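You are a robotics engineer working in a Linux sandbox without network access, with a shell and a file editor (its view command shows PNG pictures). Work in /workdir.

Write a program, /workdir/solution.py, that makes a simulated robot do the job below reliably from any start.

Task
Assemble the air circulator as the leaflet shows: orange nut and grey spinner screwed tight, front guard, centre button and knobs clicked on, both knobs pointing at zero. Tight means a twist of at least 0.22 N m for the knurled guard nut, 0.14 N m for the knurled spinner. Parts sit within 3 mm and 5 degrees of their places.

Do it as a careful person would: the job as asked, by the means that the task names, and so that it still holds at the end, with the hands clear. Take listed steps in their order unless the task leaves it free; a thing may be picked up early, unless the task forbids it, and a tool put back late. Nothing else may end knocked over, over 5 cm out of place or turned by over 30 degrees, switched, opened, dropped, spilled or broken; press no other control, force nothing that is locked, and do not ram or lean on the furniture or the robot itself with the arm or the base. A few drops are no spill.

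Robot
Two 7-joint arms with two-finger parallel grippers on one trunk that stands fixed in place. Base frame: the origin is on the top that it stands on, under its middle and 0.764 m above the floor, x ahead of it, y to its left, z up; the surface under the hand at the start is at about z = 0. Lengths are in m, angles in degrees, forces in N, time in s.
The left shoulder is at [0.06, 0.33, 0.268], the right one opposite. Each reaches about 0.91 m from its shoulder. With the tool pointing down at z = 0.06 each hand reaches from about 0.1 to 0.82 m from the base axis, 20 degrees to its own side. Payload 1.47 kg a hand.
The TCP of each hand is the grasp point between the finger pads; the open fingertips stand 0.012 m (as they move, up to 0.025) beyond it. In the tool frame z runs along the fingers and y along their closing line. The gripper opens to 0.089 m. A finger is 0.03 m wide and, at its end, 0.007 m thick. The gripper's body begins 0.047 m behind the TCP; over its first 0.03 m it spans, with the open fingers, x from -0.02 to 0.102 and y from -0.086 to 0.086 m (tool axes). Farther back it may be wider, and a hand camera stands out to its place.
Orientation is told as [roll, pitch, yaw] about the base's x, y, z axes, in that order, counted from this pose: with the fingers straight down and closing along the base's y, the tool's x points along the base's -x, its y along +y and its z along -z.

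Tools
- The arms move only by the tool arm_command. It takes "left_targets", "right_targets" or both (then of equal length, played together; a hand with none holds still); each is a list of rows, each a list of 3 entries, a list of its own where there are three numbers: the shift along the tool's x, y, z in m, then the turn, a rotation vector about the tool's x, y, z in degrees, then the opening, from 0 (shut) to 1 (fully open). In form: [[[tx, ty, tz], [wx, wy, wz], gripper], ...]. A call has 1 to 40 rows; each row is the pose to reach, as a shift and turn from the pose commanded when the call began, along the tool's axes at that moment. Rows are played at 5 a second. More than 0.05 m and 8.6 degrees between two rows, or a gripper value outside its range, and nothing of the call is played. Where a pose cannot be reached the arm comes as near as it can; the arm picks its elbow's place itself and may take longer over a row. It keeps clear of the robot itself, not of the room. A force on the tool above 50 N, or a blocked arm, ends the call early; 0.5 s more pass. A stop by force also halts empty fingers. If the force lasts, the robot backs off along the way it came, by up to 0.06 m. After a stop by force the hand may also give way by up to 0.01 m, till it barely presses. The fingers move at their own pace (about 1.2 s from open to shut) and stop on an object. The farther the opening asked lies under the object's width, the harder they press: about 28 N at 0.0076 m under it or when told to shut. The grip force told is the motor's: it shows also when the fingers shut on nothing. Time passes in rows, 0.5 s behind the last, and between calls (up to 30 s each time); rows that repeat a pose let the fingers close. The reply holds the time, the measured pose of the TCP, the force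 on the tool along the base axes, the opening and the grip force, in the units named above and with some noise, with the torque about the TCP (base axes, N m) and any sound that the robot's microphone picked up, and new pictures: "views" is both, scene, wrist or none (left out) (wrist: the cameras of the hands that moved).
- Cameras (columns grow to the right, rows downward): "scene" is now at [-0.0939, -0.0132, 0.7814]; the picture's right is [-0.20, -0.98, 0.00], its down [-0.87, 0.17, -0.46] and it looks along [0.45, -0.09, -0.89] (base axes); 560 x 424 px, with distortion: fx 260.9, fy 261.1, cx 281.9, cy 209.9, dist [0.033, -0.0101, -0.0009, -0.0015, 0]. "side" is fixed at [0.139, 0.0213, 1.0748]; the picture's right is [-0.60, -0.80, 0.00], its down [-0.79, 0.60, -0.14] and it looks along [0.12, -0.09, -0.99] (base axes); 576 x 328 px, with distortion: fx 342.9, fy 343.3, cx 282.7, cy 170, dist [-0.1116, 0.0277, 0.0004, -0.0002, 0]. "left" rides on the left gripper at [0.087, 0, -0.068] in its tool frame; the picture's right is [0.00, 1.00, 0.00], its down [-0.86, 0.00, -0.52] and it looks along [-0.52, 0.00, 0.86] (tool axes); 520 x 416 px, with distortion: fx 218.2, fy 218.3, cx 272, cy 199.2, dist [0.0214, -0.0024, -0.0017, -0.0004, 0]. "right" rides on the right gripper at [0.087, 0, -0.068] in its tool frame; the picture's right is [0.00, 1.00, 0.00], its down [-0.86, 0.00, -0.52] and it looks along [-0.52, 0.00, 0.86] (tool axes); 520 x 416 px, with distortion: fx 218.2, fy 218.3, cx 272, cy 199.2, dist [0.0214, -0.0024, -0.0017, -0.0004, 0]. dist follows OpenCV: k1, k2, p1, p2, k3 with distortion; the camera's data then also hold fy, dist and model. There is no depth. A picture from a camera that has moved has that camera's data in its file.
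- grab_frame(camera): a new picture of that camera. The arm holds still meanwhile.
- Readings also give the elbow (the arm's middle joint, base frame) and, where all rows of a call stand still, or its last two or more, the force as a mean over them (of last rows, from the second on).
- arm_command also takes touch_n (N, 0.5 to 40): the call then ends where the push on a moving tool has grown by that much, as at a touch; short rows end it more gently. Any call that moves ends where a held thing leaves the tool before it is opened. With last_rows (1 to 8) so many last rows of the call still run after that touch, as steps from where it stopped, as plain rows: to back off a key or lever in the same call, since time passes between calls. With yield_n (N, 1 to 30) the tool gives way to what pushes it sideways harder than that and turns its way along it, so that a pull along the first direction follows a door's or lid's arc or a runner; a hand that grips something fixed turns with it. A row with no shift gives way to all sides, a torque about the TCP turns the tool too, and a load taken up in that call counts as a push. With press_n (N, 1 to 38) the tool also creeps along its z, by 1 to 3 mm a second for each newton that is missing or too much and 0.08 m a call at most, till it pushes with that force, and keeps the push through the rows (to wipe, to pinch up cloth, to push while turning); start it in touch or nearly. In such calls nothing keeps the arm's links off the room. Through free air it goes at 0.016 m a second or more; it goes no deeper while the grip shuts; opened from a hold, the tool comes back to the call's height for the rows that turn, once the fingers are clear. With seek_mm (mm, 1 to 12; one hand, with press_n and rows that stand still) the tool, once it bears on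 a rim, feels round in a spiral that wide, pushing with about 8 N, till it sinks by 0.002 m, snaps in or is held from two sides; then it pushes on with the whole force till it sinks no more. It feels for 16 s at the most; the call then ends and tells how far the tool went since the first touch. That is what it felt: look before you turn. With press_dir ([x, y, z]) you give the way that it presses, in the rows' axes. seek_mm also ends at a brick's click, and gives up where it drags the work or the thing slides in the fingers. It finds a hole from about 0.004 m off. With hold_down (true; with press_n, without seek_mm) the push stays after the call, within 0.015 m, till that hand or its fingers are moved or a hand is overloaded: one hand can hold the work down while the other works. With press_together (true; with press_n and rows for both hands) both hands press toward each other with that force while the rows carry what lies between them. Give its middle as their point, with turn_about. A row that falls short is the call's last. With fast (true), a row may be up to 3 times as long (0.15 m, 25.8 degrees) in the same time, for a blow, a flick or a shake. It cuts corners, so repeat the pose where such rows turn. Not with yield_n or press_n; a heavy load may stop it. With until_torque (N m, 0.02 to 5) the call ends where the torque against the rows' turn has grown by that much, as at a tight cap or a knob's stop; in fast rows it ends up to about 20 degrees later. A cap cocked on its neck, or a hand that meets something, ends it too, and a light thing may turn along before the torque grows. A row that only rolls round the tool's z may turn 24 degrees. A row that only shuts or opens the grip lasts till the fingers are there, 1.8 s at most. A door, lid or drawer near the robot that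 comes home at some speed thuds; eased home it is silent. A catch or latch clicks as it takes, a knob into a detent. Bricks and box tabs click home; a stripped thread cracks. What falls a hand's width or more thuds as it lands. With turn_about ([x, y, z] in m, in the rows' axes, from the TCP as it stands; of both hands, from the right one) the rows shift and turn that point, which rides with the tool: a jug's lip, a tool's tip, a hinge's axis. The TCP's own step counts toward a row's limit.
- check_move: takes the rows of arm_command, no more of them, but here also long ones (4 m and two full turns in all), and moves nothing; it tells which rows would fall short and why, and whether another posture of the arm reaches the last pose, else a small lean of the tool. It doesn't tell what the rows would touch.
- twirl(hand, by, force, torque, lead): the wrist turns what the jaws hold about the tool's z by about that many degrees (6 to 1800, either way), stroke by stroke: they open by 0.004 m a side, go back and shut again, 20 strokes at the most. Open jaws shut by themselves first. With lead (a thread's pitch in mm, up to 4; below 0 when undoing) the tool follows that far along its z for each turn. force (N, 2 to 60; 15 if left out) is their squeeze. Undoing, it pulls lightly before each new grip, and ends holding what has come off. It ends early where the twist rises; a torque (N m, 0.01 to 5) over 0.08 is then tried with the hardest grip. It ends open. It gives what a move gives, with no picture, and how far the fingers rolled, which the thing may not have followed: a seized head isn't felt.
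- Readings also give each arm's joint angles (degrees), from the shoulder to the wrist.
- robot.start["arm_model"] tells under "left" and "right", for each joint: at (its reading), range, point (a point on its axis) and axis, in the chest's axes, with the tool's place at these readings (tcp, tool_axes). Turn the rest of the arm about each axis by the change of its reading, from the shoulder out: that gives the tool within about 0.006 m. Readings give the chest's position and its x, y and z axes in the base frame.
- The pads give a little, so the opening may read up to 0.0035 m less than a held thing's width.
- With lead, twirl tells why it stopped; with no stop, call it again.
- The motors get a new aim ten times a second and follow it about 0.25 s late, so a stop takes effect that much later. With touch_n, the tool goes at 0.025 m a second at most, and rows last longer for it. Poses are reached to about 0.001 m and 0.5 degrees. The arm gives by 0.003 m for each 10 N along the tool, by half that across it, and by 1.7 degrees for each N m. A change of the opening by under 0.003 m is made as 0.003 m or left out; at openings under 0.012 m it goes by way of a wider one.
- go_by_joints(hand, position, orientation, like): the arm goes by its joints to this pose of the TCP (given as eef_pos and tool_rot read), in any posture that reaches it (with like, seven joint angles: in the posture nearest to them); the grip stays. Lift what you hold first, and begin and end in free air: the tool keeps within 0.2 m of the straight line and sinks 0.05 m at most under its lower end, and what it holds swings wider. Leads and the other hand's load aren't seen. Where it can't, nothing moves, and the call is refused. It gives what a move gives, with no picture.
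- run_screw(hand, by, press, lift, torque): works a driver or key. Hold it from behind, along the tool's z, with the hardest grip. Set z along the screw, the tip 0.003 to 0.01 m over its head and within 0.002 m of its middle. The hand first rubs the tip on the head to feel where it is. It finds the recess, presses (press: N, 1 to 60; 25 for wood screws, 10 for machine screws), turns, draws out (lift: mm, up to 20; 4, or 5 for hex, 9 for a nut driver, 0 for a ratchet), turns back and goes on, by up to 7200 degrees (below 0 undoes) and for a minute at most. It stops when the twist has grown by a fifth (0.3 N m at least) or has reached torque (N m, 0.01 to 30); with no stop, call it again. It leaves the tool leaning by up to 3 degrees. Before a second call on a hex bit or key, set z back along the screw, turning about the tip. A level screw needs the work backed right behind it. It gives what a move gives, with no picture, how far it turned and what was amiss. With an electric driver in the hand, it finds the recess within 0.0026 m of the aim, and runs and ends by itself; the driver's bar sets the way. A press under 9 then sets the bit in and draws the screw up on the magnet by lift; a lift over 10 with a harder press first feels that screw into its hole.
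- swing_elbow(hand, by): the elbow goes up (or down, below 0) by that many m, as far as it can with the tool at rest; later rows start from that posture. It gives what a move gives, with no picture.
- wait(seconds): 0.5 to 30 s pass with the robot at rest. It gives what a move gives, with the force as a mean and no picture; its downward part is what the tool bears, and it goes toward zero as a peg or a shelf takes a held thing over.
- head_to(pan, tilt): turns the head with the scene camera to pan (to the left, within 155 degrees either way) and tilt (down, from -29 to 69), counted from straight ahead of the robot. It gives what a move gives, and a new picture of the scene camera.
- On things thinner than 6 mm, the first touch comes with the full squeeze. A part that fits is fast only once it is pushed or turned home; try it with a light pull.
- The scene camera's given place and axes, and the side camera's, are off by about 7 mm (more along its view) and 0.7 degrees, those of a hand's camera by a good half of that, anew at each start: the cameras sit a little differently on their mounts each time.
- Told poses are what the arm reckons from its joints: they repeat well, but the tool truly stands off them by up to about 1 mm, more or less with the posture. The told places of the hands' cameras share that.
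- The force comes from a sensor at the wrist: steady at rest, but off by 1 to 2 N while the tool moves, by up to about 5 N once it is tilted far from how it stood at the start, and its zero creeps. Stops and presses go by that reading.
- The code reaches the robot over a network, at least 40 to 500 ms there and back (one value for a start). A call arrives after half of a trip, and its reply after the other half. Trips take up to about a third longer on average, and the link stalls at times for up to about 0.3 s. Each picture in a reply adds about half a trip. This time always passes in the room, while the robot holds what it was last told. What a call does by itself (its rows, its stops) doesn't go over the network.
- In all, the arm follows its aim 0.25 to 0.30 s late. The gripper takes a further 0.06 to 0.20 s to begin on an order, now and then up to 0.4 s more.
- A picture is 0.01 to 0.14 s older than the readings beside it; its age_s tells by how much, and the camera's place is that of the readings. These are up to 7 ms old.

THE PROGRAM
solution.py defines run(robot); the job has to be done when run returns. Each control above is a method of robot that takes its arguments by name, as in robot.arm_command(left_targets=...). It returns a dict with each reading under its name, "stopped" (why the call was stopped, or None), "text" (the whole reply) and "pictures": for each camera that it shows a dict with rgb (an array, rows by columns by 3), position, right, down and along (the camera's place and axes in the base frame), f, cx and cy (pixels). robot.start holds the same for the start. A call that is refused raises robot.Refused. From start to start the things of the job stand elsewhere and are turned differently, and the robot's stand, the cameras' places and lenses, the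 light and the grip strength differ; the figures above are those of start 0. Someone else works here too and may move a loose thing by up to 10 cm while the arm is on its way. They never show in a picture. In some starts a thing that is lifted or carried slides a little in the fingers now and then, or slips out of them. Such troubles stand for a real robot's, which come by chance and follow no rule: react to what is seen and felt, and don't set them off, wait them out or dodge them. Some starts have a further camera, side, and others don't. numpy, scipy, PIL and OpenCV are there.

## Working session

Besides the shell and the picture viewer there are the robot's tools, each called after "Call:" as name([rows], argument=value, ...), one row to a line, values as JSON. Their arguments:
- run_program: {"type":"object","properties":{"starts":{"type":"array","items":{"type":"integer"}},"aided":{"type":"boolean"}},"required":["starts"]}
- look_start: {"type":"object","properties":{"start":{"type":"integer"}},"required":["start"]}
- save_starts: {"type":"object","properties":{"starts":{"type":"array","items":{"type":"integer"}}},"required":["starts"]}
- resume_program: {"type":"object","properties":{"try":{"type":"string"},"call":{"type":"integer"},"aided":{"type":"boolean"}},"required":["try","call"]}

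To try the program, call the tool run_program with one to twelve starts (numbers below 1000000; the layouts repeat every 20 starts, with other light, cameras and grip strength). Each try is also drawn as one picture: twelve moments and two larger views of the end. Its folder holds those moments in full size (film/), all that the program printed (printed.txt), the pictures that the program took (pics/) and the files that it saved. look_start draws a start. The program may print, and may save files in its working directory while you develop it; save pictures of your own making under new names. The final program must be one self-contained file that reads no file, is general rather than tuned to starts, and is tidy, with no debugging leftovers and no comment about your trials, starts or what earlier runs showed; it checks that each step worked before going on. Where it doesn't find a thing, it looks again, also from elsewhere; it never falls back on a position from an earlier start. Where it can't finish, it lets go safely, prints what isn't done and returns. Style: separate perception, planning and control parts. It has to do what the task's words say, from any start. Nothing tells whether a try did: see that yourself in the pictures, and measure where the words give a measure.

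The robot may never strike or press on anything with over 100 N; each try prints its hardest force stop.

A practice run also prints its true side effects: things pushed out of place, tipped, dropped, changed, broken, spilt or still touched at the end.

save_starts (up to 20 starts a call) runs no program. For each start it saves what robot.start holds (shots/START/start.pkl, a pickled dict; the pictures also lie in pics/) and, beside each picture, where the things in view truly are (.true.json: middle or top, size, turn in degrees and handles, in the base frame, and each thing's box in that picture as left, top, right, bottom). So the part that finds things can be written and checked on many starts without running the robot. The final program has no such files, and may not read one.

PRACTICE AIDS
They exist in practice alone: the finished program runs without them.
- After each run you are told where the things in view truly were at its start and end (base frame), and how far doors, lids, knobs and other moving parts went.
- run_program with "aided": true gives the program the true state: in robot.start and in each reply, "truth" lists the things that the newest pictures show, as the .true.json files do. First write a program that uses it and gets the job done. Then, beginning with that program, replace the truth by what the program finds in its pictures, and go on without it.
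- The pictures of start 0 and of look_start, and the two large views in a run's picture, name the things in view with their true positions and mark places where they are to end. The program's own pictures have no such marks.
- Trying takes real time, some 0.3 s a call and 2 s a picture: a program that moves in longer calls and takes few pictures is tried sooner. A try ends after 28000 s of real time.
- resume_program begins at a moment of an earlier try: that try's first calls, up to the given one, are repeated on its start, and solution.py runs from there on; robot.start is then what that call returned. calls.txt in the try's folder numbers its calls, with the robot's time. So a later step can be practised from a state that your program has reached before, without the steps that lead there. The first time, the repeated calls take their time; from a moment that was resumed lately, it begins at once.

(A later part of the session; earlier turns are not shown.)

Call:
run_program(starts=[22,60,63,64,67,69,71,73,74,75,76,78], aided=true)

```text
start 22: the program ran to its end; ended at 1189 s after 512 calls; force stops 0; side effects: none; picture: runs/034_start22/film.png
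truly, at the start (base frame, m): fan motor stand middle [0.276, 0.07, 0.082], turned -90.0 degrees; rear fan guard middle [0.362, 0.345, 0.032], turned -90.0 degrees; fan rotor middle [0.207, 0.231, 0.022], turned -90.0 degrees; knurled guard nut middle [0.31, -0.055, 0.015], turned -90.0 degrees; knurled spinner middle [0.215, -0.056, 0.019], turned -90.0 degrees; front fan guard middle [0.366, -0.2, 0.038], turned -90.0 degrees; centre button middle [0.211, -0.131, 0.017], turned -90.0 degrees; fan control knob middle [0.207, 0.359, 0.018], turned -90.0 degrees; fan control knob middle [0.212, -0.221, 0.018], turned -90.0 degrees; tape measure middle [0.57, -0.125, 0.033], turned -60.0 degrees; rubber mallet middle [0.31, -0.4, 0.029], turned 6.0 degrees; spray bottle trigger middle [0.617, -0.466, 0.225], turned to -0.0 degrees (shut 0.0, open 20.0); air circulator leaflet middle [0.586, 0.144, 0.133], turned -90.0 degrees; sponge middle [0.63, -0.33, 0.016]; air circulator kit board middle [0.299, 0.07, 0.005], turned -90.0 degrees; spray bottle middle [0.63, -0.5, 0.135], turned -70.0 degrees
truly, at the end (base frame, m): fan motor stand middle [0.274, 0.071, 0.082], turned -90.0 degrees; rear fan guard middle [0.313, 0.071, 0.122], turned -139.0 degrees; fan rotor middle [0.308, 0.069, 0.131], turned -124.0 degrees; knurled guard nut middle [0.313, 0.071, 0.108], turned -115.0 degrees; knurled spinner middle [0.313, 0.071, 0.154], turned -35.0 degrees; front fan guard middle [0.313, 0.071, 0.167], turned -46.0 degrees; centre button middle [0.313, 0.071, 0.195], turned -80.0 degrees; fan control knob middle [0.206, 0.102, 0.046], turned -90.0 degrees; fan control knob middle [0.206, 0.04, 0.046], turned -90.0 degrees; right tool box catch middle [0.288, -0.577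, 0.132], turned to 0.0 degrees (shut 0.0, open 100.0); tool box lid middle [0.4, -0.687, 0.166], turned to -0.0 degrees (shut 0.0, open 105.0); yellow t-shirt middle [0.026, -0.577, 0.011], its own corners (two of the hem, then the upper outer ends) [[0.136, -0.55, 0.013], [0.135, -0.625, 0.008], [0.056, -0.644, 0.009], [0.056, -0.514, 0.011]], the middle of its top edge [0.138, -0.573, 0.009], 29% lying open; white side panel middle [0.402, 0.807, 0.107], turned -77.0 degrees
truly, parts that move: spray bottle trigger turns from 0 (shut) to 20 (open) degrees: -0 at the start, -0 to -0 on the way, -0 at the end; left tool box catch turns from 0 (shut) to 100 (open) degrees: 0 at the start, 0 to 0 on the way, 0 at the end; right tool box catch turns from 0 (shut) to 100 (open) degrees: 0 at the start, 0 to 0 on the way, 0 at the end; tool box lid turns from 0 (shut) to 105 (open) degrees: -0 at the start, -0 to -0 on the way, -0 at the end
Trying again: the guard nut has moved.
Trying again: the front guard slipped out of the fingers.
Trying again: the front guard slipped out of the fingers.
The air circulator is assembled.
cpu 18 real 1941 calls 420 looks 91

start 60: the program ran to its end; ended at 812 s after 443 calls; force stops 9, the hardest at 72 N; side effects: sf rear is still touched; sf nut is still touched; picture: runs/034_start60/film.png
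truly, at the start (base frame, m): fan motor stand middle [0.272, -0.108, 0.082], turned -90.0 degrees; rear fan guard middle [0.361, 0.167, 0.032], turned -90.0 degrees; fan rotor middle [0.205, 0.054, 0.022], turned -90.0 degrees; knurled guard nut middle [0.305, -0.233, 0.015], turned -90.0 degrees; knurled spinner middle [0.21, -0.232, 0.019], turned -90.0 degrees; front fan guard middle [0.359, -0.378, 0.038], turned -90.0 degrees; centre button middle [0.204, -0.307, 0.017], turned -90.0 degrees; fan control knob middle [0.206, 0.183, 0.018], turned -90.0 degrees; fan control knob middle [0.204, -0.397, 0.018], turned -90.0 degrees; air circulator leaflet middle [0.593, -0.021, 0.133], turned -91.0 degrees; rubber mallet middle [0.31, -0.6, 0.029], turned 6.0 degrees; spray bottle trigger middle [0.617, -0.666, 0.225], turned to -0.0 degrees (shut 0.0, open 20.0); right tool box catch middle [0.288, -0.777, 0.132], turned to 0.0 degrees (shut 0.0, open 100.0); air circulator kit board middle [0.295, -0.108, 0.005], turned -90.0 degrees; left tool box catch middle [0.512, -0.777, 0.132], turned to 0.0 degrees (shut 0.0, open 100.0); tape measure middle [0.57, -0.325, 0.033], turned -60.0 degrees
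truly, at the end (base frame, m): fan motor stand middle [0.12, -0.643, 0.376], turned -176.0 degrees; rear fan guard middle [0.122, -0.68, 0.417], turned 80.0 degrees; fan rotor middle [0.21, 0.081, 0.022], turned -107.0 degrees; knurled guard nut middle [0.122, -0.681, 0.41], turned 158.0 degrees; knurled spinner middle [0.39, -0.221, 0.019], turned -11.0 degrees; front fan guard middle [0.369, -0.362, 0.038], turned -90.0 degrees; centre button middle [0.215, -0.291, 0.017], turned -90.0 degrees; fan control knob middle [0.084, -0.578, 0.338], turned -177.0 degrees; fan control knob middle [0.146, -0.573, 0.338], turned -178.0 degrees; right tool box catch middle [0.288, -0.777, 0.132], turned to 0.0 degrees (shut 0.0, open 100.0); tool box lid middle [0.4, -0.887, 0.166], turned to -0.0 degrees (shut 0.0, open 105.0); white side panel middle [0.402, 0.607, 0.107], turned -77.0 degrees; yellow t-shirt middle [0.026, -0.777, 0.011], its own corners (two of the hem, then the upper outer ends) [[0.136, -0.75, 0.013], [0.135, -0.825, 0.008], [0.056, -0.844, 0.009], [0.055, -0.714, 0.011]], the middle of its top edge [0.138, -0.773, 0.009], 29% lying open; white side panel middle [0.364, 0.861, 0.116], turned -80.0 degrees
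truly, parts that move: spray bottle trigger turns from 0 (shut) to 20 (open) degrees: -0 at the start, -0 to -0 on the way, -0 at the end; right tool box catch turns from 0 (shut) to 100 (open) degrees: 0 at the start, 0 to 0 on the way, 0 at the end; left tool box catch turns from 0 (shut) to 100 (open) degrees: 0 at the start, 0 to 0 on the way, 0 at the end; tool box lid turns from 0 (shut) to 105 (open) degrees: -0 at the start, -0 to -0 on the way, -0 at the end
Trying again: the guard nut does not run down its thread.
Trying again: the motor stand does not show as it should.
Trying again: the right hand was stopped: stopped in row 7 (right hand): the force on the tool passed its limit at 50 N (the readings are from after the stop); the commanded pose is now the measured one.
Trying again: the right hand was stopped: stopped (right hand): the force on the tool passed its limit at 61 N (the readings are from after the stop); the commanded pose is now the measured one.
Trying again: the right hand was stopped: stopped (right hand): the force on the tool passed its limit at 54 N (the readings are from after the stop); the commanded pose is now the measured one.
Trying again: the right hand was stopped: stopped (right hand): the force on the tool passed its limit at 72 N (the readings are from after the stop); the commanded pose is now the measured one.
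Trying again: the right hand was stopped: stopped (right hand): the force on the tool passed its limit at 57 N (the readings are from after the stop); the commanded pose is now the measured one.
Trying again: the right hand was stopped: stopped (right hand): the force on the tool passed its limit at 53 N (the readings are from after the stop); the commanded pose is now the measured one.
Trying again: the right hand was stopped: stopped (right hand): the force on the tool passed its limit at 54 N (the readings are from after the stop); the commanded pose is now the measured one.
Trying again: the right hand was stopped: stopped (right hand): the force on the tool passed its limit at 54 N (the readings are from after the stop); the commanded pose is now the measured one.
Stopped: the guard nut could not be mounted.
Not mounted: guard nut, rotor, spinner, front guard, centre button.
cpu 31 real 1403 calls 369 looks 73

start 63: the program ran to its end; ended at 682 s after 402 calls; force stops 0; side effects: none; picture: runs/034_start63/film.png
truly, at the start (base frame, m): fan motor stand middle [0.44, 0.091, 0.082], turned -13.0 degrees; rear fan guard middle [0.412, 0.304, 0.032], turned -91.0 degrees; fan rotor middle [0.254, 0.195, 0.022], turned -91.0 degrees; knurled guard nut middle [0.347, -0.094, 0.015], turned -91.0 degrees; knurled spinner middle [0.252, -0.092, 0.019], turned -91.0 degrees; front fan guard middle [0.399, -0.24, 0.038], turned -91.0 degrees; centre button middle [0.246, -0.167, 0.017], turned -91.0 degrees; fan control knob middle [0.257, 0.323, 0.018], turned -91.0 degrees; fan control knob middle [0.244, -0.257, 0.018], turned -91.0 degrees; air circulator kit board middle [0.34, 0.031, 0.005], turned -91.0 degrees; air circulator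 leaflet middle [0.641, 0.094, 0.133], turned -89.0 degrees; rubber mallet middle [0.36, -0.45, 0.029], turned 6.0 degrees; tape measure middle [0.62, -0.175, 0.033], turned -60.0 degrees
truly, at the end (base frame, m): fan motor stand middle [0.439, 0.092, 0.082], turned -14.0 degrees; rear fan guard middle [0.449, 0.13, 0.122], turned -110.0 degrees; fan rotor middle [0.448, 0.125, 0.131], turned -61.0 degrees; knurled guard nut middle [0.448, 0.129, 0.108], turned -108.0 degrees; knurled spinner middle [0.252, -0.092, 0.019], turned -91.0 degrees; front fan guard middle [0.399, -0.24, 0.038], turned -91.0 degrees; centre button middle [0.246, -0.167, 0.017], turned -91.0 degrees; fan control knob middle [0.392, 0.033, 0.046], turned -15.0 degrees; fan control knob middle [0.452, 0.018, 0.046], turned -14.0 degrees; right tool box catch middle [0.338, -0.627, 0.132], turned to 0.0 degrees (shut 0.0, open 100.0); yellow t-shirt middle [0.076, -0.627, 0.011], its own corners (two of the hem, then the upper outer ends) [[0.186, -0.6, 0.013], [0.185, -0.675, 0.008], [0.106, -0.694, 0.009], [0.106, -0.564, 0.011]], the middle of its top edge [0.188, -0.623, 0.009], 29% lying open; tool box lid middle [0.45, -0.737, 0.166], turned to -0.0 degrees (shut 0.0, open 105.0)
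truly, parts that move: spray bottle trigger turns from 0 (shut) to 20 (open) degrees: -0 at the start, -0 to -0 on the way, -0 at the end; right tool box catch turns from 0 (shut) to 100 (open) degrees: 0 at the start, 0 to 0 on the way, 0 at the end; left tool box catch turns from 0 (shut) to 100 (open) degrees: 0 at the start, 0 to 0 on the way, 0 at the end; tool box lid turns from 0 (shut) to 105 (open) degrees: -0 at the start, -0 to -0 on the way, -0 at the end
Trying again: the rotor is not on its place.
Trying again: the rotor is not where it was.
Trying again: the rotor is not where it was.
Trying again: the rotor is not where it was.
Trying again: the rotor is not where it was.
Trying again: the rotor is not where it was.
Trying again: the rotor is not where it was.
Trying again: the rotor is not where it was.
Trying again: the rotor is not where it was.
Trying again: the rotor is not where it was.
Stopped: the rotor could not be mounted.
Not mounted: rotor, spinner, front guard, centre button.
cpu 17 real 1166 calls 305 looks 96

start 64: the program ran to its end; ended at 976 s after 484 calls; force stops 0; side effects: none; picture: runs/034_start64/film.png
truly, at the start (base frame, m): fan motor stand middle [0.274, 0.084, 0.082], turned -90.0 degrees; rear fan guard middle [0.364, 0.359, 0.032], turned -90.0 degrees; fan rotor middle [0.208, 0.246, 0.022], turned -90.0 degrees; knurled guard nut middle [0.306, -0.041, 0.015], turned -90.0 degrees; knurled spinner middle [0.211, -0.04, 0.019], turned -90.0 degrees; front fan guard middle [0.361, -0.186, 0.038], turned -90.0 degrees; centre button middle [0.206, -0.115, 0.017], turned -90.0 degrees; fan control knob middle [0.209, 0.375, 0.018], turned -90.0 degrees; fan control knob middle [0.206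, -0.205, 0.018], turned -90.0 degrees; air circulator leaflet middle [0.583, 0.16, 0.133], turned -90.0 degrees; tape measure middle [0.57, -0.125, 0.033], turned -60.0 degrees; air circulator kit board middle [0.297, 0.084, 0.005], turned -90.0 degrees; rubber mallet middle [0.31, -0.4, 0.029], turned 6.0 degrees; spray bottle trigger middle [0.617, -0.466, 0.225], turned to -0.0 degrees (shut 0.0, open 20.0); blue cloth middle [0.45, 0.545, 0.012], its own corners [[0.405, 0.594, 0.003], [0.401, 0.584, 0.009], [0.385, 0.574, 0.009], [0.403, 0.592, 0.021]], 29% lying open; sponge middle [0.63, -0.33, 0.016]
truly, at the end (base frame, m): fan motor stand middle [0.274, 0.086, 0.082], turned -90.0 degrees; rear fan guard middle [0.313, 0.085, 0.122], turned -139.0 degrees; fan rotor middle [0.309, 0.083, 0.131], turned -109.0 degrees; knurled guard nut middle [0.312, 0.086, 0.108], turned -56.0 degrees; knurled spinner middle [0.312, 0.086, 0.154], turned -34.0 degrees; front fan guard middle [0.313, 0.085, 0.167], turned -61.0 degrees; centre button middle [0.313, 0.085, 0.195], turned -90.0 degrees; fan control knob middle [0.205, 0.117, 0.046], turned -90.0 degrees; fan control knob middle [0.206, 0.055, 0.046], turned -90.0 degrees; right tool box catch middle [0.288, -0.577, 0.132], turned to 0.0 degrees (shut 0.0, open 100.0); tool box lid middle [0.4, -0.687, 0.166], turned to -0.0 degrees (shut 0.0, open 105.0); yellow t-shirt middle [0.026, -0.577, 0.011], its own corners (two of the hem, then the upper outer ends) [[0.136, -0.55, 0.013], [0.135, -0.625, 0.008], [0.056, -0.644, 0.009], [0.056, -0.514, 0.011]], the middle of its top edge [0.138, -0.573, 0.009], 29% lying open; white side panel middle [0.402, 0.807, 0.107], turned -77.0 degrees
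truly, parts that move: spray bottle trigger turns from 0 (shut) to 20 (open) degrees: -0 at the start, -0 to -0 on the way, -0 at the end; left tool box catch turns from 0 (shut) to 100 (open) degrees: 0 at the start, 0 to 0 on the way, 0 at the end; right tool box catch turns from 0 (shut) to 100 (open) degrees: 0 at the start, 0 to 0 on the way, 0 at the end; tool box lid turns from 0 (shut) to 105 (open) degrees: -0 at the start, -0 to -0 on the way, -0 at the end
Trying again: the knob has moved.
The air circulator is assembled.
cpu 16 real 1723 calls 398 looks 85

start 67: the program ran to its end; ended at 1002 s after 490 calls; force stops 0; side effects: none; picture: runs/034_start67/film.png
truly, at the start (base frame, m): fan motor stand middle [0.32, 0.041, 0.082], turned -91.0 degrees; rear fan guard middle [0.413, 0.314, 0.032], turned -91.0 degrees; fan rotor middle [0.256, 0.203, 0.022], turned -91.0 degrees; knurled guard nut middle [0.352, -0.085, 0.015], turned -91.0 degrees; knurled spinner middle [0.257, -0.083, 0.019], turned -91.0 degrees; front fan guard middle [0.404, -0.231, 0.038], turned -91.0 degrees; centre button middle [0.25, -0.158, 0.017], turned -91.0 degrees; fan control knob middle [0.258, 0.332, 0.018], turned -91.0 degrees; fan control knob middle [0.249, -0.248, 0.018], turned -91.0 degrees; air circulator kit board middle [0.344, 0.04, 0.005], turned -91.0 degrees; air circulator leaflet middle [0.634, 0.101, 0.133], turned -91.0 degrees; rubber mallet middle [0.36, -0.45, 0.029], turned 6.0 degrees; tape measure middle [0.62, -0.175, 0.033], turned -60.0 degrees; right tool box catch middle [0.338, -0.627, 0.132], turned to 0.0 degrees (shut 0.0, open 100.0)
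truly, at the end (base frame, m): fan motor stand middle [0.318, 0.039, 0.082], turned -92.0 degrees; rear fan guard middle [0.356, 0.038, 0.122], turned -130.0 degrees; fan rotor middle [0.353, 0.036, 0.131], turned -112.0 degrees; knurled guard nut middle [0.357, 0.038, 0.108], turned 28.0 degrees; knurled spinner middle [0.357, 0.038, 0.154], turned -99.0 degrees; front fan guard middle [0.356, 0.038, 0.167], turned -61.0 degrees; centre button middle [0.356, 0.038, 0.195], turned -80.0 degrees; fan control knob middle [0.25, 0.072, 0.046], turned -91.0 degrees; fan control knob middle [0.249, 0.01, 0.046], turned -92.0 degrees; right tool box catch middle [0.338, -0.627, 0.132], turned to 0.0 degrees (shut 0.0, open 100.0); yellow t-shirt middle [0.076, -0.627, 0.011], its own corners (two of the hem, then the upper outer ends) [[0.186, -0.6, 0.013], [0.185, -0.675, 0.008], [0.106, -0.694, 0.009], [0.106, -0.564, 0.011]], the middle of its top edge [0.188, -0.623, 0.009], 29% lying open; tool box lid middle [0.45, -0.737, 0.166], turned to -0.0 degrees (shut 0.0, open 105.0)
truly, parts that move: right tool box catch turns from 0 (shut) to 100 (open) degrees: 0 at the start, 0 to 0 on the way, 0 at the end; left tool box catch turns from 0 (shut) to 100 (open) degrees: 0 at the start, 0 to 0 on the way, 0 at the end; tool box lid turns from 0 (shut) to 105 (open) degrees: -0 at the start, -0 to -0 on the way, -0 at the end; spray bottle trigger turns from 0 (shut) to 20 (open) degrees: -0 at the start, -0 to -0 on the way, -0 at the end
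The air circulator is assembled.
cpu 14 real 1654 calls 412 looks 77

start 69: the program ran to its end; ended at 988 s after 465 calls; force stops 0; side effects: none; picture: runs/034_start69/film.png
truly, at the start (base frame, m): fan motor stand middle [0.272, 0.07, 0.082], turned -90.0 degrees; rear fan guard middle [0.36, 0.345, 0.032], turned -90.0 degrees; fan rotor middle [0.204, 0.232, 0.022], turned -90.0 degrees; knurled guard nut middle [0.289, -0.038, 0.015], turned -171.0 degrees; knurled spinner middle [0.21, -0.055, 0.019], turned -90.0 degrees; front fan guard middle [0.36, -0.2, 0.038], turned -90.0 degrees; centre button middle [0.205, -0.13, 0.017], turned -90.0 degrees; fan control knob middle [0.205, 0.36, 0.018], turned -90.0 degrees; fan control knob middle [0.205, -0.22, 0.018], turned -90.0 degrees; air circulator leaflet middle [0.583, 0.148, 0.133], turned -91.0 degrees; air circulator kit board middle [0.295, 0.07, 0.005], turned -90.0 degrees; tape measure middle [0.57, -0.125, 0.033], turned -60.0 degrees; rubber mallet middle [0.31, -0.4, 0.029], turned 6.0 degrees; spray bottle trigger middle [0.617, -0.466, 0.225], turned to -0.0 degrees (shut 0.0, open 20.0)
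truly, at the end (base frame, m): fan motor stand middle [0.271, 0.066, 0.082], turned -89.0 degrees; rear fan guard middle [0.31, 0.068, 0.122], turned -139.0 degrees; fan rotor middle [0.306, 0.065, 0.131], turned -120.0 degrees; knurled guard nut middle [0.31, 0.067, 0.108], turned -94.0 degrees; knurled spinner middle [0.31, 0.067, 0.154], turned -41.0 degrees; front fan guard middle [0.31, 0.068, 0.167], turned -50.0 degrees; centre button middle [0.31, 0.068, 0.195], turned -81.0 degrees; fan control knob middle [0.202, 0.096, 0.046], turned -90.0 degrees; fan control knob middle [0.203, 0.034, 0.046], turned -90.0 degrees; right tool box catch middle [0.288, -0.577, 0.132], turned to 0.0 degrees (shut 0.0, open 100.0); tool box lid middle [0.4, -0.687, 0.166], turned to -0.0 degrees (shut 0.0, open 105.0); yellow t-shirt middle [0.027, -0.577, 0.011], its own corners (two of the hem, then the upper outer ends) [[0.136, -0.55, 0.013], [0.135, -0.625, 0.008], [0.056, -0.644, 0.009], [0.056, -0.514, 0.011]], the middle of its top edge [0.138, -0.573, 0.009], 29% lying open; white side panel middle [0.401, 0.807, 0.107], turned -77.0 degrees
truly, parts that move: spray bottle trigger turns from 0 (shut) to 20 (open) degrees: -0 at the start, -0 to -0 on the way, -0 at the end; right tool box catch turns from 0 (shut) to 100 (open) degrees: 0 at the start, 0 to 0 on the way, 0 at the end; left tool box catch turns from 0 (shut) to 100 (open) degrees: 0 at the start, 0 to 0 on the way, 0 at the end; tool box lid turns from 0 (shut) to 105 (open) degrees: -0 at the start, -0 to -0 on the way, -0 at the end
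The air circulator is assembled.
cpu 16 real 1650 calls 382 looks 82

start 71: the program ran to its end; ended at 1128 s after 484 calls; force stops 0; side effects: none; picture: runs/034_start71/film.png
truly, at the start (base frame, m): fan motor stand middle [0.278, -0.161, 0.082], turned -90.0 degrees; rear fan guard middle [0.367, 0.114, 0.032], turned -90.0 degrees; fan rotor middle [0.211, 0.001, 0.022], turned -90.0 degrees; knurled guard nut middle [0.311, -0.286, 0.015], turned -90.0 degrees; knurled spinner middle [0.216, -0.286, 0.019], turned -90.0 degrees; front fan guard middle [0.366, -0.431, 0.038], turned -90.0 degrees; centre button middle [0.211, -0.361, 0.017], turned -90.0 degrees; fan control knob middle [0.212, 0.129, 0.018], turned -90.0 degrees; fan control knob middle [0.211, -0.451, 0.018], turned -90.0 degrees; air circulator leaflet middle [0.596, -0.079, 0.133], turned -90.0 degrees; air circulator kit board middle [0.301, -0.161, 0.005], turned -90.0 degrees; rubber mallet middle [0.31, -0.65, 0.029], turned 6.0 degrees; tape measure middle [0.57, -0.375, 0.033], turned -60.0 degrees; right tool box catch middle [0.288, -0.827, 0.132], turned to 0.0 degrees (shut 0.0, open 100.0); left tool box catch middle [0.512, -0.827, 0.132], turned to 0.0 degrees (shut 0.0, open 100.0); sponge middle [0.63, -0.58, 0.016]
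truly, at the end (base frame, m): fan motor stand middle [0.273, -0.164, 0.082], turned -90.0 degrees; rear fan guard middle [0.312, -0.164, 0.122], turned -80.0 degrees; fan rotor middle [0.308, -0.165, 0.131], turned -120.0 degrees; knurled guard nut middle [0.312, -0.164, 0.108], turned -78.0 degrees; knurled spinner middle [0.312, -0.164, 0.154], turned 115.0 degrees; front fan guard middle [0.312, -0.164, 0.167], turned -45.0 degrees; centre button middle [0.312, -0.164, 0.195], turned -49.0 degrees; fan control knob middle [0.205, -0.133, 0.046], turned -90.0 degrees; fan control knob middle [0.205, -0.195, 0.046], turned -89.0 degrees; right tool box catch middle [0.288, -0.827, 0.132], turned to 0.0 degrees (shut 0.0, open 100.0); white side panel middle [0.364, 0.812, 0.116], turned -80.0 degrees; clear screwdriver middle [0.233, 0.604, 0.006], turned -87.0 degrees; white side panel middle [0.401, 0.557, 0.107], turned -77.0 degrees; yellow t-shirt middle [0.027, -0.827, 0.011], its own corners (two of the hem, then the upper outer ends) [[0.136, -0.8, 0.013], [0.135, -0.875, 0.008], [0.056, -0.894, 0.009], [0.056, -0.764, 0.011]], the middle of its top edge [0.138, -0.823, 0.009], 29% lying open
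truly, parts that move: right tool box catch turns from 0 (shut) to 100 (open) degrees: 0 at the start, 0 to 0 on the way, 0 at the end; left tool box catch turns from 0 (shut) to 100 (open) degrees: 0 at the start, 0 to 0 on the way, 0 at the end; tool box lid turns from 0 (shut) to 105 (open) degrees: -0 at the start, -0 to -0 on the way, -0 at the end; spray bottle trigger turns from 0 (shut) to 20 (open) degrees: -0 at the start, -0 to -0 on the way, -0 at the end
The air circulator is assembled.
cpu 15 real 1828 calls 401 looks 82

start 73: the program ran to its end; ended at 597 s after 301 calls; force stops 9, the hardest at 81 N; side effects: sf rear is still touched; sf nut is still touched; picture: runs/034_start73/film.png
truly, at the start (base frame, m): fan motor stand middle [0.362, -0.196, 0.082], turned -93.0 degrees; rear fan guard middle [0.408, 0.081, 0.032], turned -90.0 degrees; fan rotor middle [0.252, -0.031, 0.022], turned -90.0 degrees; knurled guard nut middle [0.343, -0.309, 0.015], turned 95.0 degrees; knurled spinner middle [0.256, -0.317, 0.019], turned -90.0 degrees; front fan guard middle [0.405, -0.463, 0.038], turned -90.0 degrees; centre button middle [0.25, -0.392, 0.017], turned -90.0 degrees; fan control knob middle [0.254, 0.098, 0.018], turned -90.0 degrees; fan control knob middle [0.249, -0.482, 0.018], turned -90.0 degrees; air circulator leaflet middle [0.63, -0.145, 0.133], turned -91.0 degrees; tape measure middle [0.62, -0.425, 0.033], turned -60.0 degrees; spray bottle trigger middle [0.667, -0.766, 0.225], turned to -0.0 degrees (shut 0.0, open 20.0); rubber mallet middle [0.36, -0.7, 0.029], turned 6.0 degrees; air circulator kit board middle [0.341, -0.193, 0.005], turned -90.0 degrees; blue cloth middle [0.5, 0.245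, 0.012], its own corners [[0.455, 0.294, 0.003], [0.45, 0.284, 0.009], [0.435, 0.274, 0.009], [0.453, 0.292, 0.021]], 29% lying open
truly, at the end (base frame, m): fan motor stand middle [0.122, -0.643, 0.377], turned 179.0 degrees; rear fan guard middle [0.122, -0.681, 0.417], turned 164.0 degrees; fan rotor middle [0.258, -0.026, 0.022], turned -91.0 degrees; knurled guard nut middle [0.122, -0.681, 0.41], turned 85.0 degrees; knurled spinner middle [0.316, -0.351, 0.019], turned -121.0 degrees; front fan guard middle [0.409, -0.459, 0.038], turned -91.0 degrees; centre button middle [0.255, -0.387, 0.017], turned -91.0 degrees; fan control knob middle [0.154, -0.575, 0.341], turned 179.0 degrees; fan control knob middle [0.092, -0.574, 0.341], turned 180.0 degrees; white side panel middle [0.414, 0.761, 0.116], turned -80.0 degrees
truly, parts that move: spray bottle trigger turns from 0 (shut) to 20 (open) degrees: -0 at the start, -0 to -0 on the way, -0 at the end; left tool box catch turns from 0 (shut) to 100 (open) degrees: 0 at the start, 0 to 0 on the way, 0 at the end; tool box lid turns from 0 (shut) to 105 (open) degrees: -0 at the start, -0 to -0 on the way, -0 at the end
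Trying again: the guard nut does not run down its thread.
Trying again: the motor stand does not show as it should.
Trying again: the right hand was stopped: stopped in row 7 (right hand): the force on the tool passed its limit at 53 N (the readings are from after the stop); the commanded pose is now the measured one.
Trying again: the right hand was stopped: stopped in row 2 (right hand): the force on the tool passed its limit at 74 N (the readings are from after the stop); the commanded pose is now the measured one.
Trying again: the right hand was stopped: stopped in row 2 (right hand): the force on the tool passed its limit at 74 N (the readings are from after the stop); the commanded pose is now the measured one.
Trying again: the right hand was stopped: stopped in row 2 (right hand): the force on the tool passed its limit at 70 N (the readings are from after the stop); the commanded pose is now the measured one.
Trying again: the right hand was stopped: stopped (right hand): the force on the tool passed its limit at 51 N (the readings are from after the stop); the commanded pose is now the measured one.
Trying again: the right hand was stopped: stopped (right hand): the force on the tool passed its limit at 50 N (the readings are from after the stop); the commanded pose is now the measured one.
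Trying again: the right hand was stopped: stopped in row 2 (right hand): the force on the tool passed its limit at 69 N (the readings are from after the stop); the commanded pose is now the measured one.
Trying again: the right hand was stopped: stopped (right hand): the force on the tool passed its limit at 54 N (the readings are from after the stop); the commanded pose is now the measured one.
Stopped: the guard nut could not be mounted.
Not mounted: guard nut, rotor, spinner, front guard, centre button.
cpu 13 real 1145 calls 237 looks 63

start 74: the program ran to its end; ended at 1055 s after 539 calls; force stops 0; side effects: none; picture: runs/034_start74/film.png
truly, at the start (base frame, m): fan motor stand middle [0.272, -0.03, 0.082], turned -90.0 degrees; rear fan guard middle [0.36, 0.245, 0.032], turned -90.0 degrees; fan rotor middle [0.204, 0.132, 0.022], turned -90.0 degrees; knurled guard nut middle [0.32, -0.142, 0.015], turned -166.0 degrees; knurled spinner middle [0.21, -0.155, 0.019], turned -90.0 degrees; front fan guard middle [0.36, -0.3, 0.038], turned -90.0 degrees; centre button middle [0.205, -0.23, 0.017], turned -90.0 degrees; fan control knob middle [0.205, 0.26, 0.018], turned -90.0 degrees; fan control knob middle [0.205, -0.32, 0.018], turned -90.0 degrees; spray bottle trigger middle [0.617, -0.566, 0.225], turned to -0.0 degrees (shut 0.0, open 20.0); air circulator leaflet middle [0.59, 0.054, 0.133], turned -91.0 degrees; rubber mallet middle [0.31, -0.5, 0.029], turned 6.0 degrees; right tool box catch middle [0.288, -0.677, 0.132], turned to 0.0 degrees (shut 0.0, open 100.0); left tool box catch middle [0.512, -0.677, 0.132], turned to 0.0 degrees (shut 0.0, open 100.0); air circulator kit board middle [0.295, -0.03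, 0.005], turned -90.0 degrees; spray bottle middle [0.63, -0.6, 0.135], turned -70.0 degrees
truly, at the end (base frame, m): fan motor stand middle [0.27, -0.034, 0.082], turned -92.0 degrees; rear fan guard middle [0.309, -0.035, 0.122], turned -128.0 degrees; fan rotor middle [0.304, -0.037, 0.131], turned -120.0 degrees; knurled guard nut middle [0.308, -0.035, 0.108], turned -179.0 degrees; knurled spinner middle [0.308, -0.035, 0.154], turned 44.0 degrees; front fan guard middle [0.309, -0.035, 0.167], turned -51.0 degrees; centre button middle [0.309, -0.035, 0.195], turned -60.0 degrees; fan control knob middle [0.202, 0.0, 0.046], turned -91.0 degrees; fan control knob middle [0.2, -0.062, 0.046], turned -94.0 degrees; right tool box catch middle [0.288, -0.677, 0.132], turned to 0.0 degrees (shut 0.0, open 100.0); tool box lid middle [0.4, -0.787, 0.166], turned to -0.0 degrees (shut 0.0, open 105.0); yellow t-shirt middle [0.027, -0.677, 0.011], its own corners (two of the hem, then the upper outer ends) [[0.136, -0.65, 0.013], [0.135, -0.725, 0.008], [0.056, -0.744, 0.009], [0.056, -0.614, 0.011]], the middle of its top edge [0.138, -0.673, 0.009], 29% lying open; white side panel middle [0.401, 0.707, 0.107], turned -77.0 degrees; clear screwdriver middle [0.233, 0.754, 0.006], turned -87.0 degrees
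truly, parts that move: spray bottle trigger turns from 0 (shut) to 20 (open) degrees: -0 at the start, -0 to -0 on the way, -0 at the end; right tool box catch turns from 0 (shut) to 100 (open) degrees: 0 at the start, 0 to 0 on the way, 0 at the end; left tool box catch turns from 0 (shut) to 100 (open) degrees: 0 at the start, 0 to 0 on the way, 0 at the end; tool box lid turns from 0 (shut) to 105 (open) degrees: -0 at the start, -0 to -0 on the way, -0 at the end
The air circulator is assembled.
cpu 25 real 1751 calls 446 looks 92

start 75: the program ran to its end; ended at 1121 s after 537 calls; force stops 0; side effects: none; picture: runs/034_start75/film.png
truly, at the start (base frame, m): fan motor stand middle [0.339, -0.132, 0.082], turned -95.0 degrees; rear fan guard middle [0.36, 0.145, 0.032], turned -90.0 degrees; fan rotor middle [0.204, 0.032, 0.022], turned -90.0 degrees; knurled guard nut middle [0.31, -0.269, 0.015], turned 83.0 degrees; knurled spinner middle [0.21, -0.255, 0.019], turned -90.0 degrees; front fan guard middle [0.36, -0.4, 0.038], turned -90.0 degrees; centre button middle [0.205, -0.33, 0.017], turned -90.0 degrees; fan control knob middle [0.205, 0.16, 0.018], turned -90.0 degrees; fan control knob middle [0.205, -0.42, 0.018], turned -90.0 degrees; air circulator leaflet middle [0.59, -0.045, 0.133], turned -90.0 degrees; rubber mallet middle [0.31, -0.6, 0.029], turned 6.0 degrees; air circulator kit board middle [0.295, -0.13, 0.005], turned -90.0 degrees; right tool box catch middle [0.288, -0.777, 0.132], turned to 0.0 degrees (shut 0.0, open 100.0); left tool box catch middle [0.512, -0.777, 0.132], turned to 0.0 degrees (shut 0.0, open 100.0); spray bottle middle [0.63, -0.7, 0.135], turned -70.0 degrees; tape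 measure middle [0.57, -0.325, 0.033], turned -60.0 degrees
truly, at the end (base frame, m): fan motor stand middle [0.338, -0.132, 0.082], turned -97.0 degrees; rear fan guard middle [0.376, -0.137, 0.122], turned -87.0 degrees; fan rotor middle [0.372, -0.139, 0.131], turned -119.0 degrees; knurled guard nut middle [0.376, -0.137, 0.108], turned -171.0 degrees; knurled spinner middle [0.376, -0.137, 0.154], turned 14.0 degrees; front fan guard middle [0.376, -0.137, 0.167], turned -50.0 degrees; centre button middle [0.376, -0.137, 0.195], turned -60.0 degrees; fan control knob middle [0.266, -0.155, 0.046], turned -96.0 degrees; fan control knob middle [0.273, -0.094, 0.046], turned -98.0 degrees; right tool box catch middle [0.288, -0.777, 0.132], turned to 0.0 degrees (shut 0.0, open 100.0); tool box lid middle [0.4, -0.887, 0.166], turned to -0.0 degrees (shut 0.0, open 105.0); white side panel middle [0.401, 0.607, 0.107], turned -77.0 degrees; yellow t-shirt middle [0.027, -0.777, 0.011], its own corners (two of the hem, then the upper outer ends) [[0.136, -0.75, 0.013], [0.135, -0.825, 0.008], [0.056, -0.844, 0.009], [0.056, -0.714, 0.011]], the middle of its top edge [0.138, -0.773, 0.009], 29% lying open
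truly, parts that move: right tool box catch turns from 0 (shut) to 100 (open) degrees: 0 at the start, 0 to 0 on the way, 0 at the end; left tool box catch turns from 0 (shut) to 100 (open) degrees: 0 at the start, 0 to 0 on the way, 0 at the end; tool box lid turns from 0 (shut) to 105 (open) degrees: -0 at the start, -0 to -0 on the way, -0 at the end; spray bottle trigger turns from 0 (shut) to 20 (open) degrees: -0 at the start, -0 to -0 on the way, -0 at the end
Trying again: the rotor has moved.
Trying again: the rotor has moved.
The air circulator is assembled.
cpu 15 real 2170 calls 449 looks 87

start 76: the program ran to its end; ended at 1024 s after 468 calls; force stops 0; side effects: none; picture: runs/034_start76/film.png
truly, at the start (base frame, m): fan motor stand middle [0.272, -0.23, 0.082], turned -90.0 degrees; rear fan guard middle [0.36, 0.045, 0.032], turned -90.0 degrees; fan rotor middle [0.204, -0.068, 0.022], turned -90.0 degrees; knurled guard nut middle [0.305, -0.355, 0.015], turned -90.0 degrees; knurled spinner middle [0.21, -0.355, 0.019], turned -90.0 degrees; front fan guard middle [0.36, -0.5, 0.038], turned -90.0 degrees; centre button middle [0.205, -0.43, 0.017], turned -90.0 degrees; fan control knob middle [0.205, 0.06, 0.018], turned -90.0 degrees; fan control knob middle [0.205, -0.52, 0.018], turned -90.0 degrees; air circulator leaflet middle [0.58, -0.133, 0.133], turned -90.0 degrees; yellow t-shirt middle [0.027, -0.877, 0.011], its own corners (two of the hem, then the upper outer ends) [[0.136, -0.85, 0.013], [0.135, -0.925, 0.008], [0.056, -0.944, 0.009], [0.056, -0.814, 0.011]], the middle of its top edge [0.138, -0.873, 0.009], 29% lying open; blue cloth middle [0.45, 0.245, 0.012], its own corners [[0.405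, 0.294, 0.003], [0.4, 0.284, 0.009], [0.385, 0.274, 0.009], [0.402, 0.292, 0.021]], 29% lying open; teal cloth middle [0.585, 0.239, 0.021], its own corners [[0.615, 0.256, 0.003], [0.65, 0.176, 0.013], [0.544, 0.12, 0.005], [0.551, 0.337, 0.007]], 30% lying open; air circulator kit board middle [0.295, -0.23, 0.005], turned -90.0 degrees; rubber mallet middle [0.31, -0.7, 0.029], turned 6.0 degrees; tool box lid middle [0.4, -0.987, 0.166], turned to -0.0 degrees (shut 0.0, open 105.0)
truly, at the end (base frame, m): fan motor stand middle [0.269, -0.23, 0.082], turned -91.0 degrees; rear fan guard middle [0.307, -0.231, 0.122], turned -103.0 degrees; fan rotor middle [0.303, -0.232, 0.131], turned -130.0 degrees; knurled guard nut middle [0.307, -0.231, 0.108], turned -15.0 degrees; knurled spinner middle [0.307, -0.231, 0.154], turned -78.0 degrees; front fan guard middle [0.307, -0.231, 0.167], turned -40.0 degrees; centre button middle [0.307, -0.231, 0.195], turned -39.0 degrees; fan control knob middle [0.201, -0.198, 0.046], turned -91.0 degrees; fan control knob middle [0.2, -0.26, 0.046], turned -92.0 degrees; white side panel middle [0.364, 0.762, 0.116], turned -80.0 degrees
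truly, parts that move: tool box lid turns from 0 (shut) to 105 (open) degrees: -0 at the start, -0 to -0 on the way, -0 at the end; spray bottle trigger turns from 0 (shut) to 20 (open) degrees: -0 at the start, -0 to -0 on the way, -0 at the end; right tool box catch turns from 0 (shut) to 100 (open) degrees: 0 at the start, 0 to 0 on the way, 0 at the end
The air circulator is assembled.
cpu 26 real 1670 calls 375 looks 92

start 78: the program ran to its end; ended at 922 s after 467 calls; force stops 0; side effects: none; picture: runs/034_start78/film.png
truly, at the start (base frame, m): fan motor stand middle [0.371, 0.118, 0.082], turned -14.0 degrees; rear fan guard middle [0.36, 0.345, 0.032], turned -90.0 degrees; fan rotor middle [0.204, 0.232, 0.022], turned -90.0 degrees; knurled guard nut middle [0.305, -0.055, 0.015], turned -90.0 degrees; knurled spinner middle [0.21, -0.055, 0.019], turned -90.0 degrees; front fan guard middle [0.36, -0.2, 0.038], turned -90.0 degrees; centre button middle [0.205, -0.13, 0.017], turned -90.0 degrees; fan control knob middle [0.205, 0.36, 0.018], turned -90.0 degrees; fan control knob middle [0.205, -0.22, 0.018], turned -90.0 degrees; air circulator leaflet middle [0.585, 0.15, 0.133], turned -90.0 degrees; air circulator kit board middle [0.295, 0.07, 0.005], turned -90.0 degrees; tape measure middle [0.57, -0.125, 0.033], turned -60.0 degrees; rubber mallet middle [0.31, -0.4, 0.029], turned 6.0 degrees; spray bottle trigger middle [0.617, -0.466, 0.225], turned to -0.0 degrees (shut 0.0, open 20.0)
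truly, at the end (base frame, m): fan motor stand middle [0.368, 0.116, 0.082], turned -14.0 degrees; rear fan guard middle [0.377, 0.152, 0.122], turned -109.0 degrees; fan rotor middle [0.377, 0.149, 0.131], turned -50.0 degrees; knurled guard nut middle [0.377, 0.153, 0.108], turned -64.0 degrees; knurled spinner middle [0.377, 0.153, 0.154], turned -48.0 degrees; front fan guard middle [0.377, 0.152, 0.167], turned -49.0 degrees; centre button middle [0.377, 0.152, 0.195], turned -80.0 degrees; fan control knob middle [0.321, 0.057, 0.046], turned -11.0 degrees; fan control knob middle [0.381, 0.042, 0.046], turned -13.0 degrees; right tool box catch middle [0.288, -0.577, 0.132], turned to 0.0 degrees (shut 0.0, open 100.0); tool box lid middle [0.4, -0.687, 0.166], turned to -0.0 degrees (shut 0.0, open 105.0); yellow t-shirt middle [0.026, -0.577, 0.011], its own corners (two of the hem, then the upper outer ends) [[0.136, -0.55, 0.013], [0.135, -0.625, 0.008], [0.056, -0.644, 0.009], [0.056, -0.514, 0.011]], the middle of its top edge [0.138, -0.573, 0.009], 29% lying open; white side panel middle [0.402, 0.807, 0.107], turned -77.0 degrees
truly, parts that move: spray bottle trigger turns from 0 (shut) to 20 (open) degrees: -0 at the start, -0 to -0 on the way, -0 at the end; left tool box catch turns from 0 (shut) to 100 (open) degrees: 0 at the start, 0 to 0 on the way, 0 at the end; right tool box catch turns from 0 (shut) to 100 (open) degrees: 0 at the start, 0 to 0 on the way, 0 at the end; tool box lid turns from 0 (shut) to 105 (open) degrees: -0 at the start, -0 to -0 on the way, -0 at the end
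The air circulator is assembled.
cpu 12 real 1624 calls 389 looks 77
```

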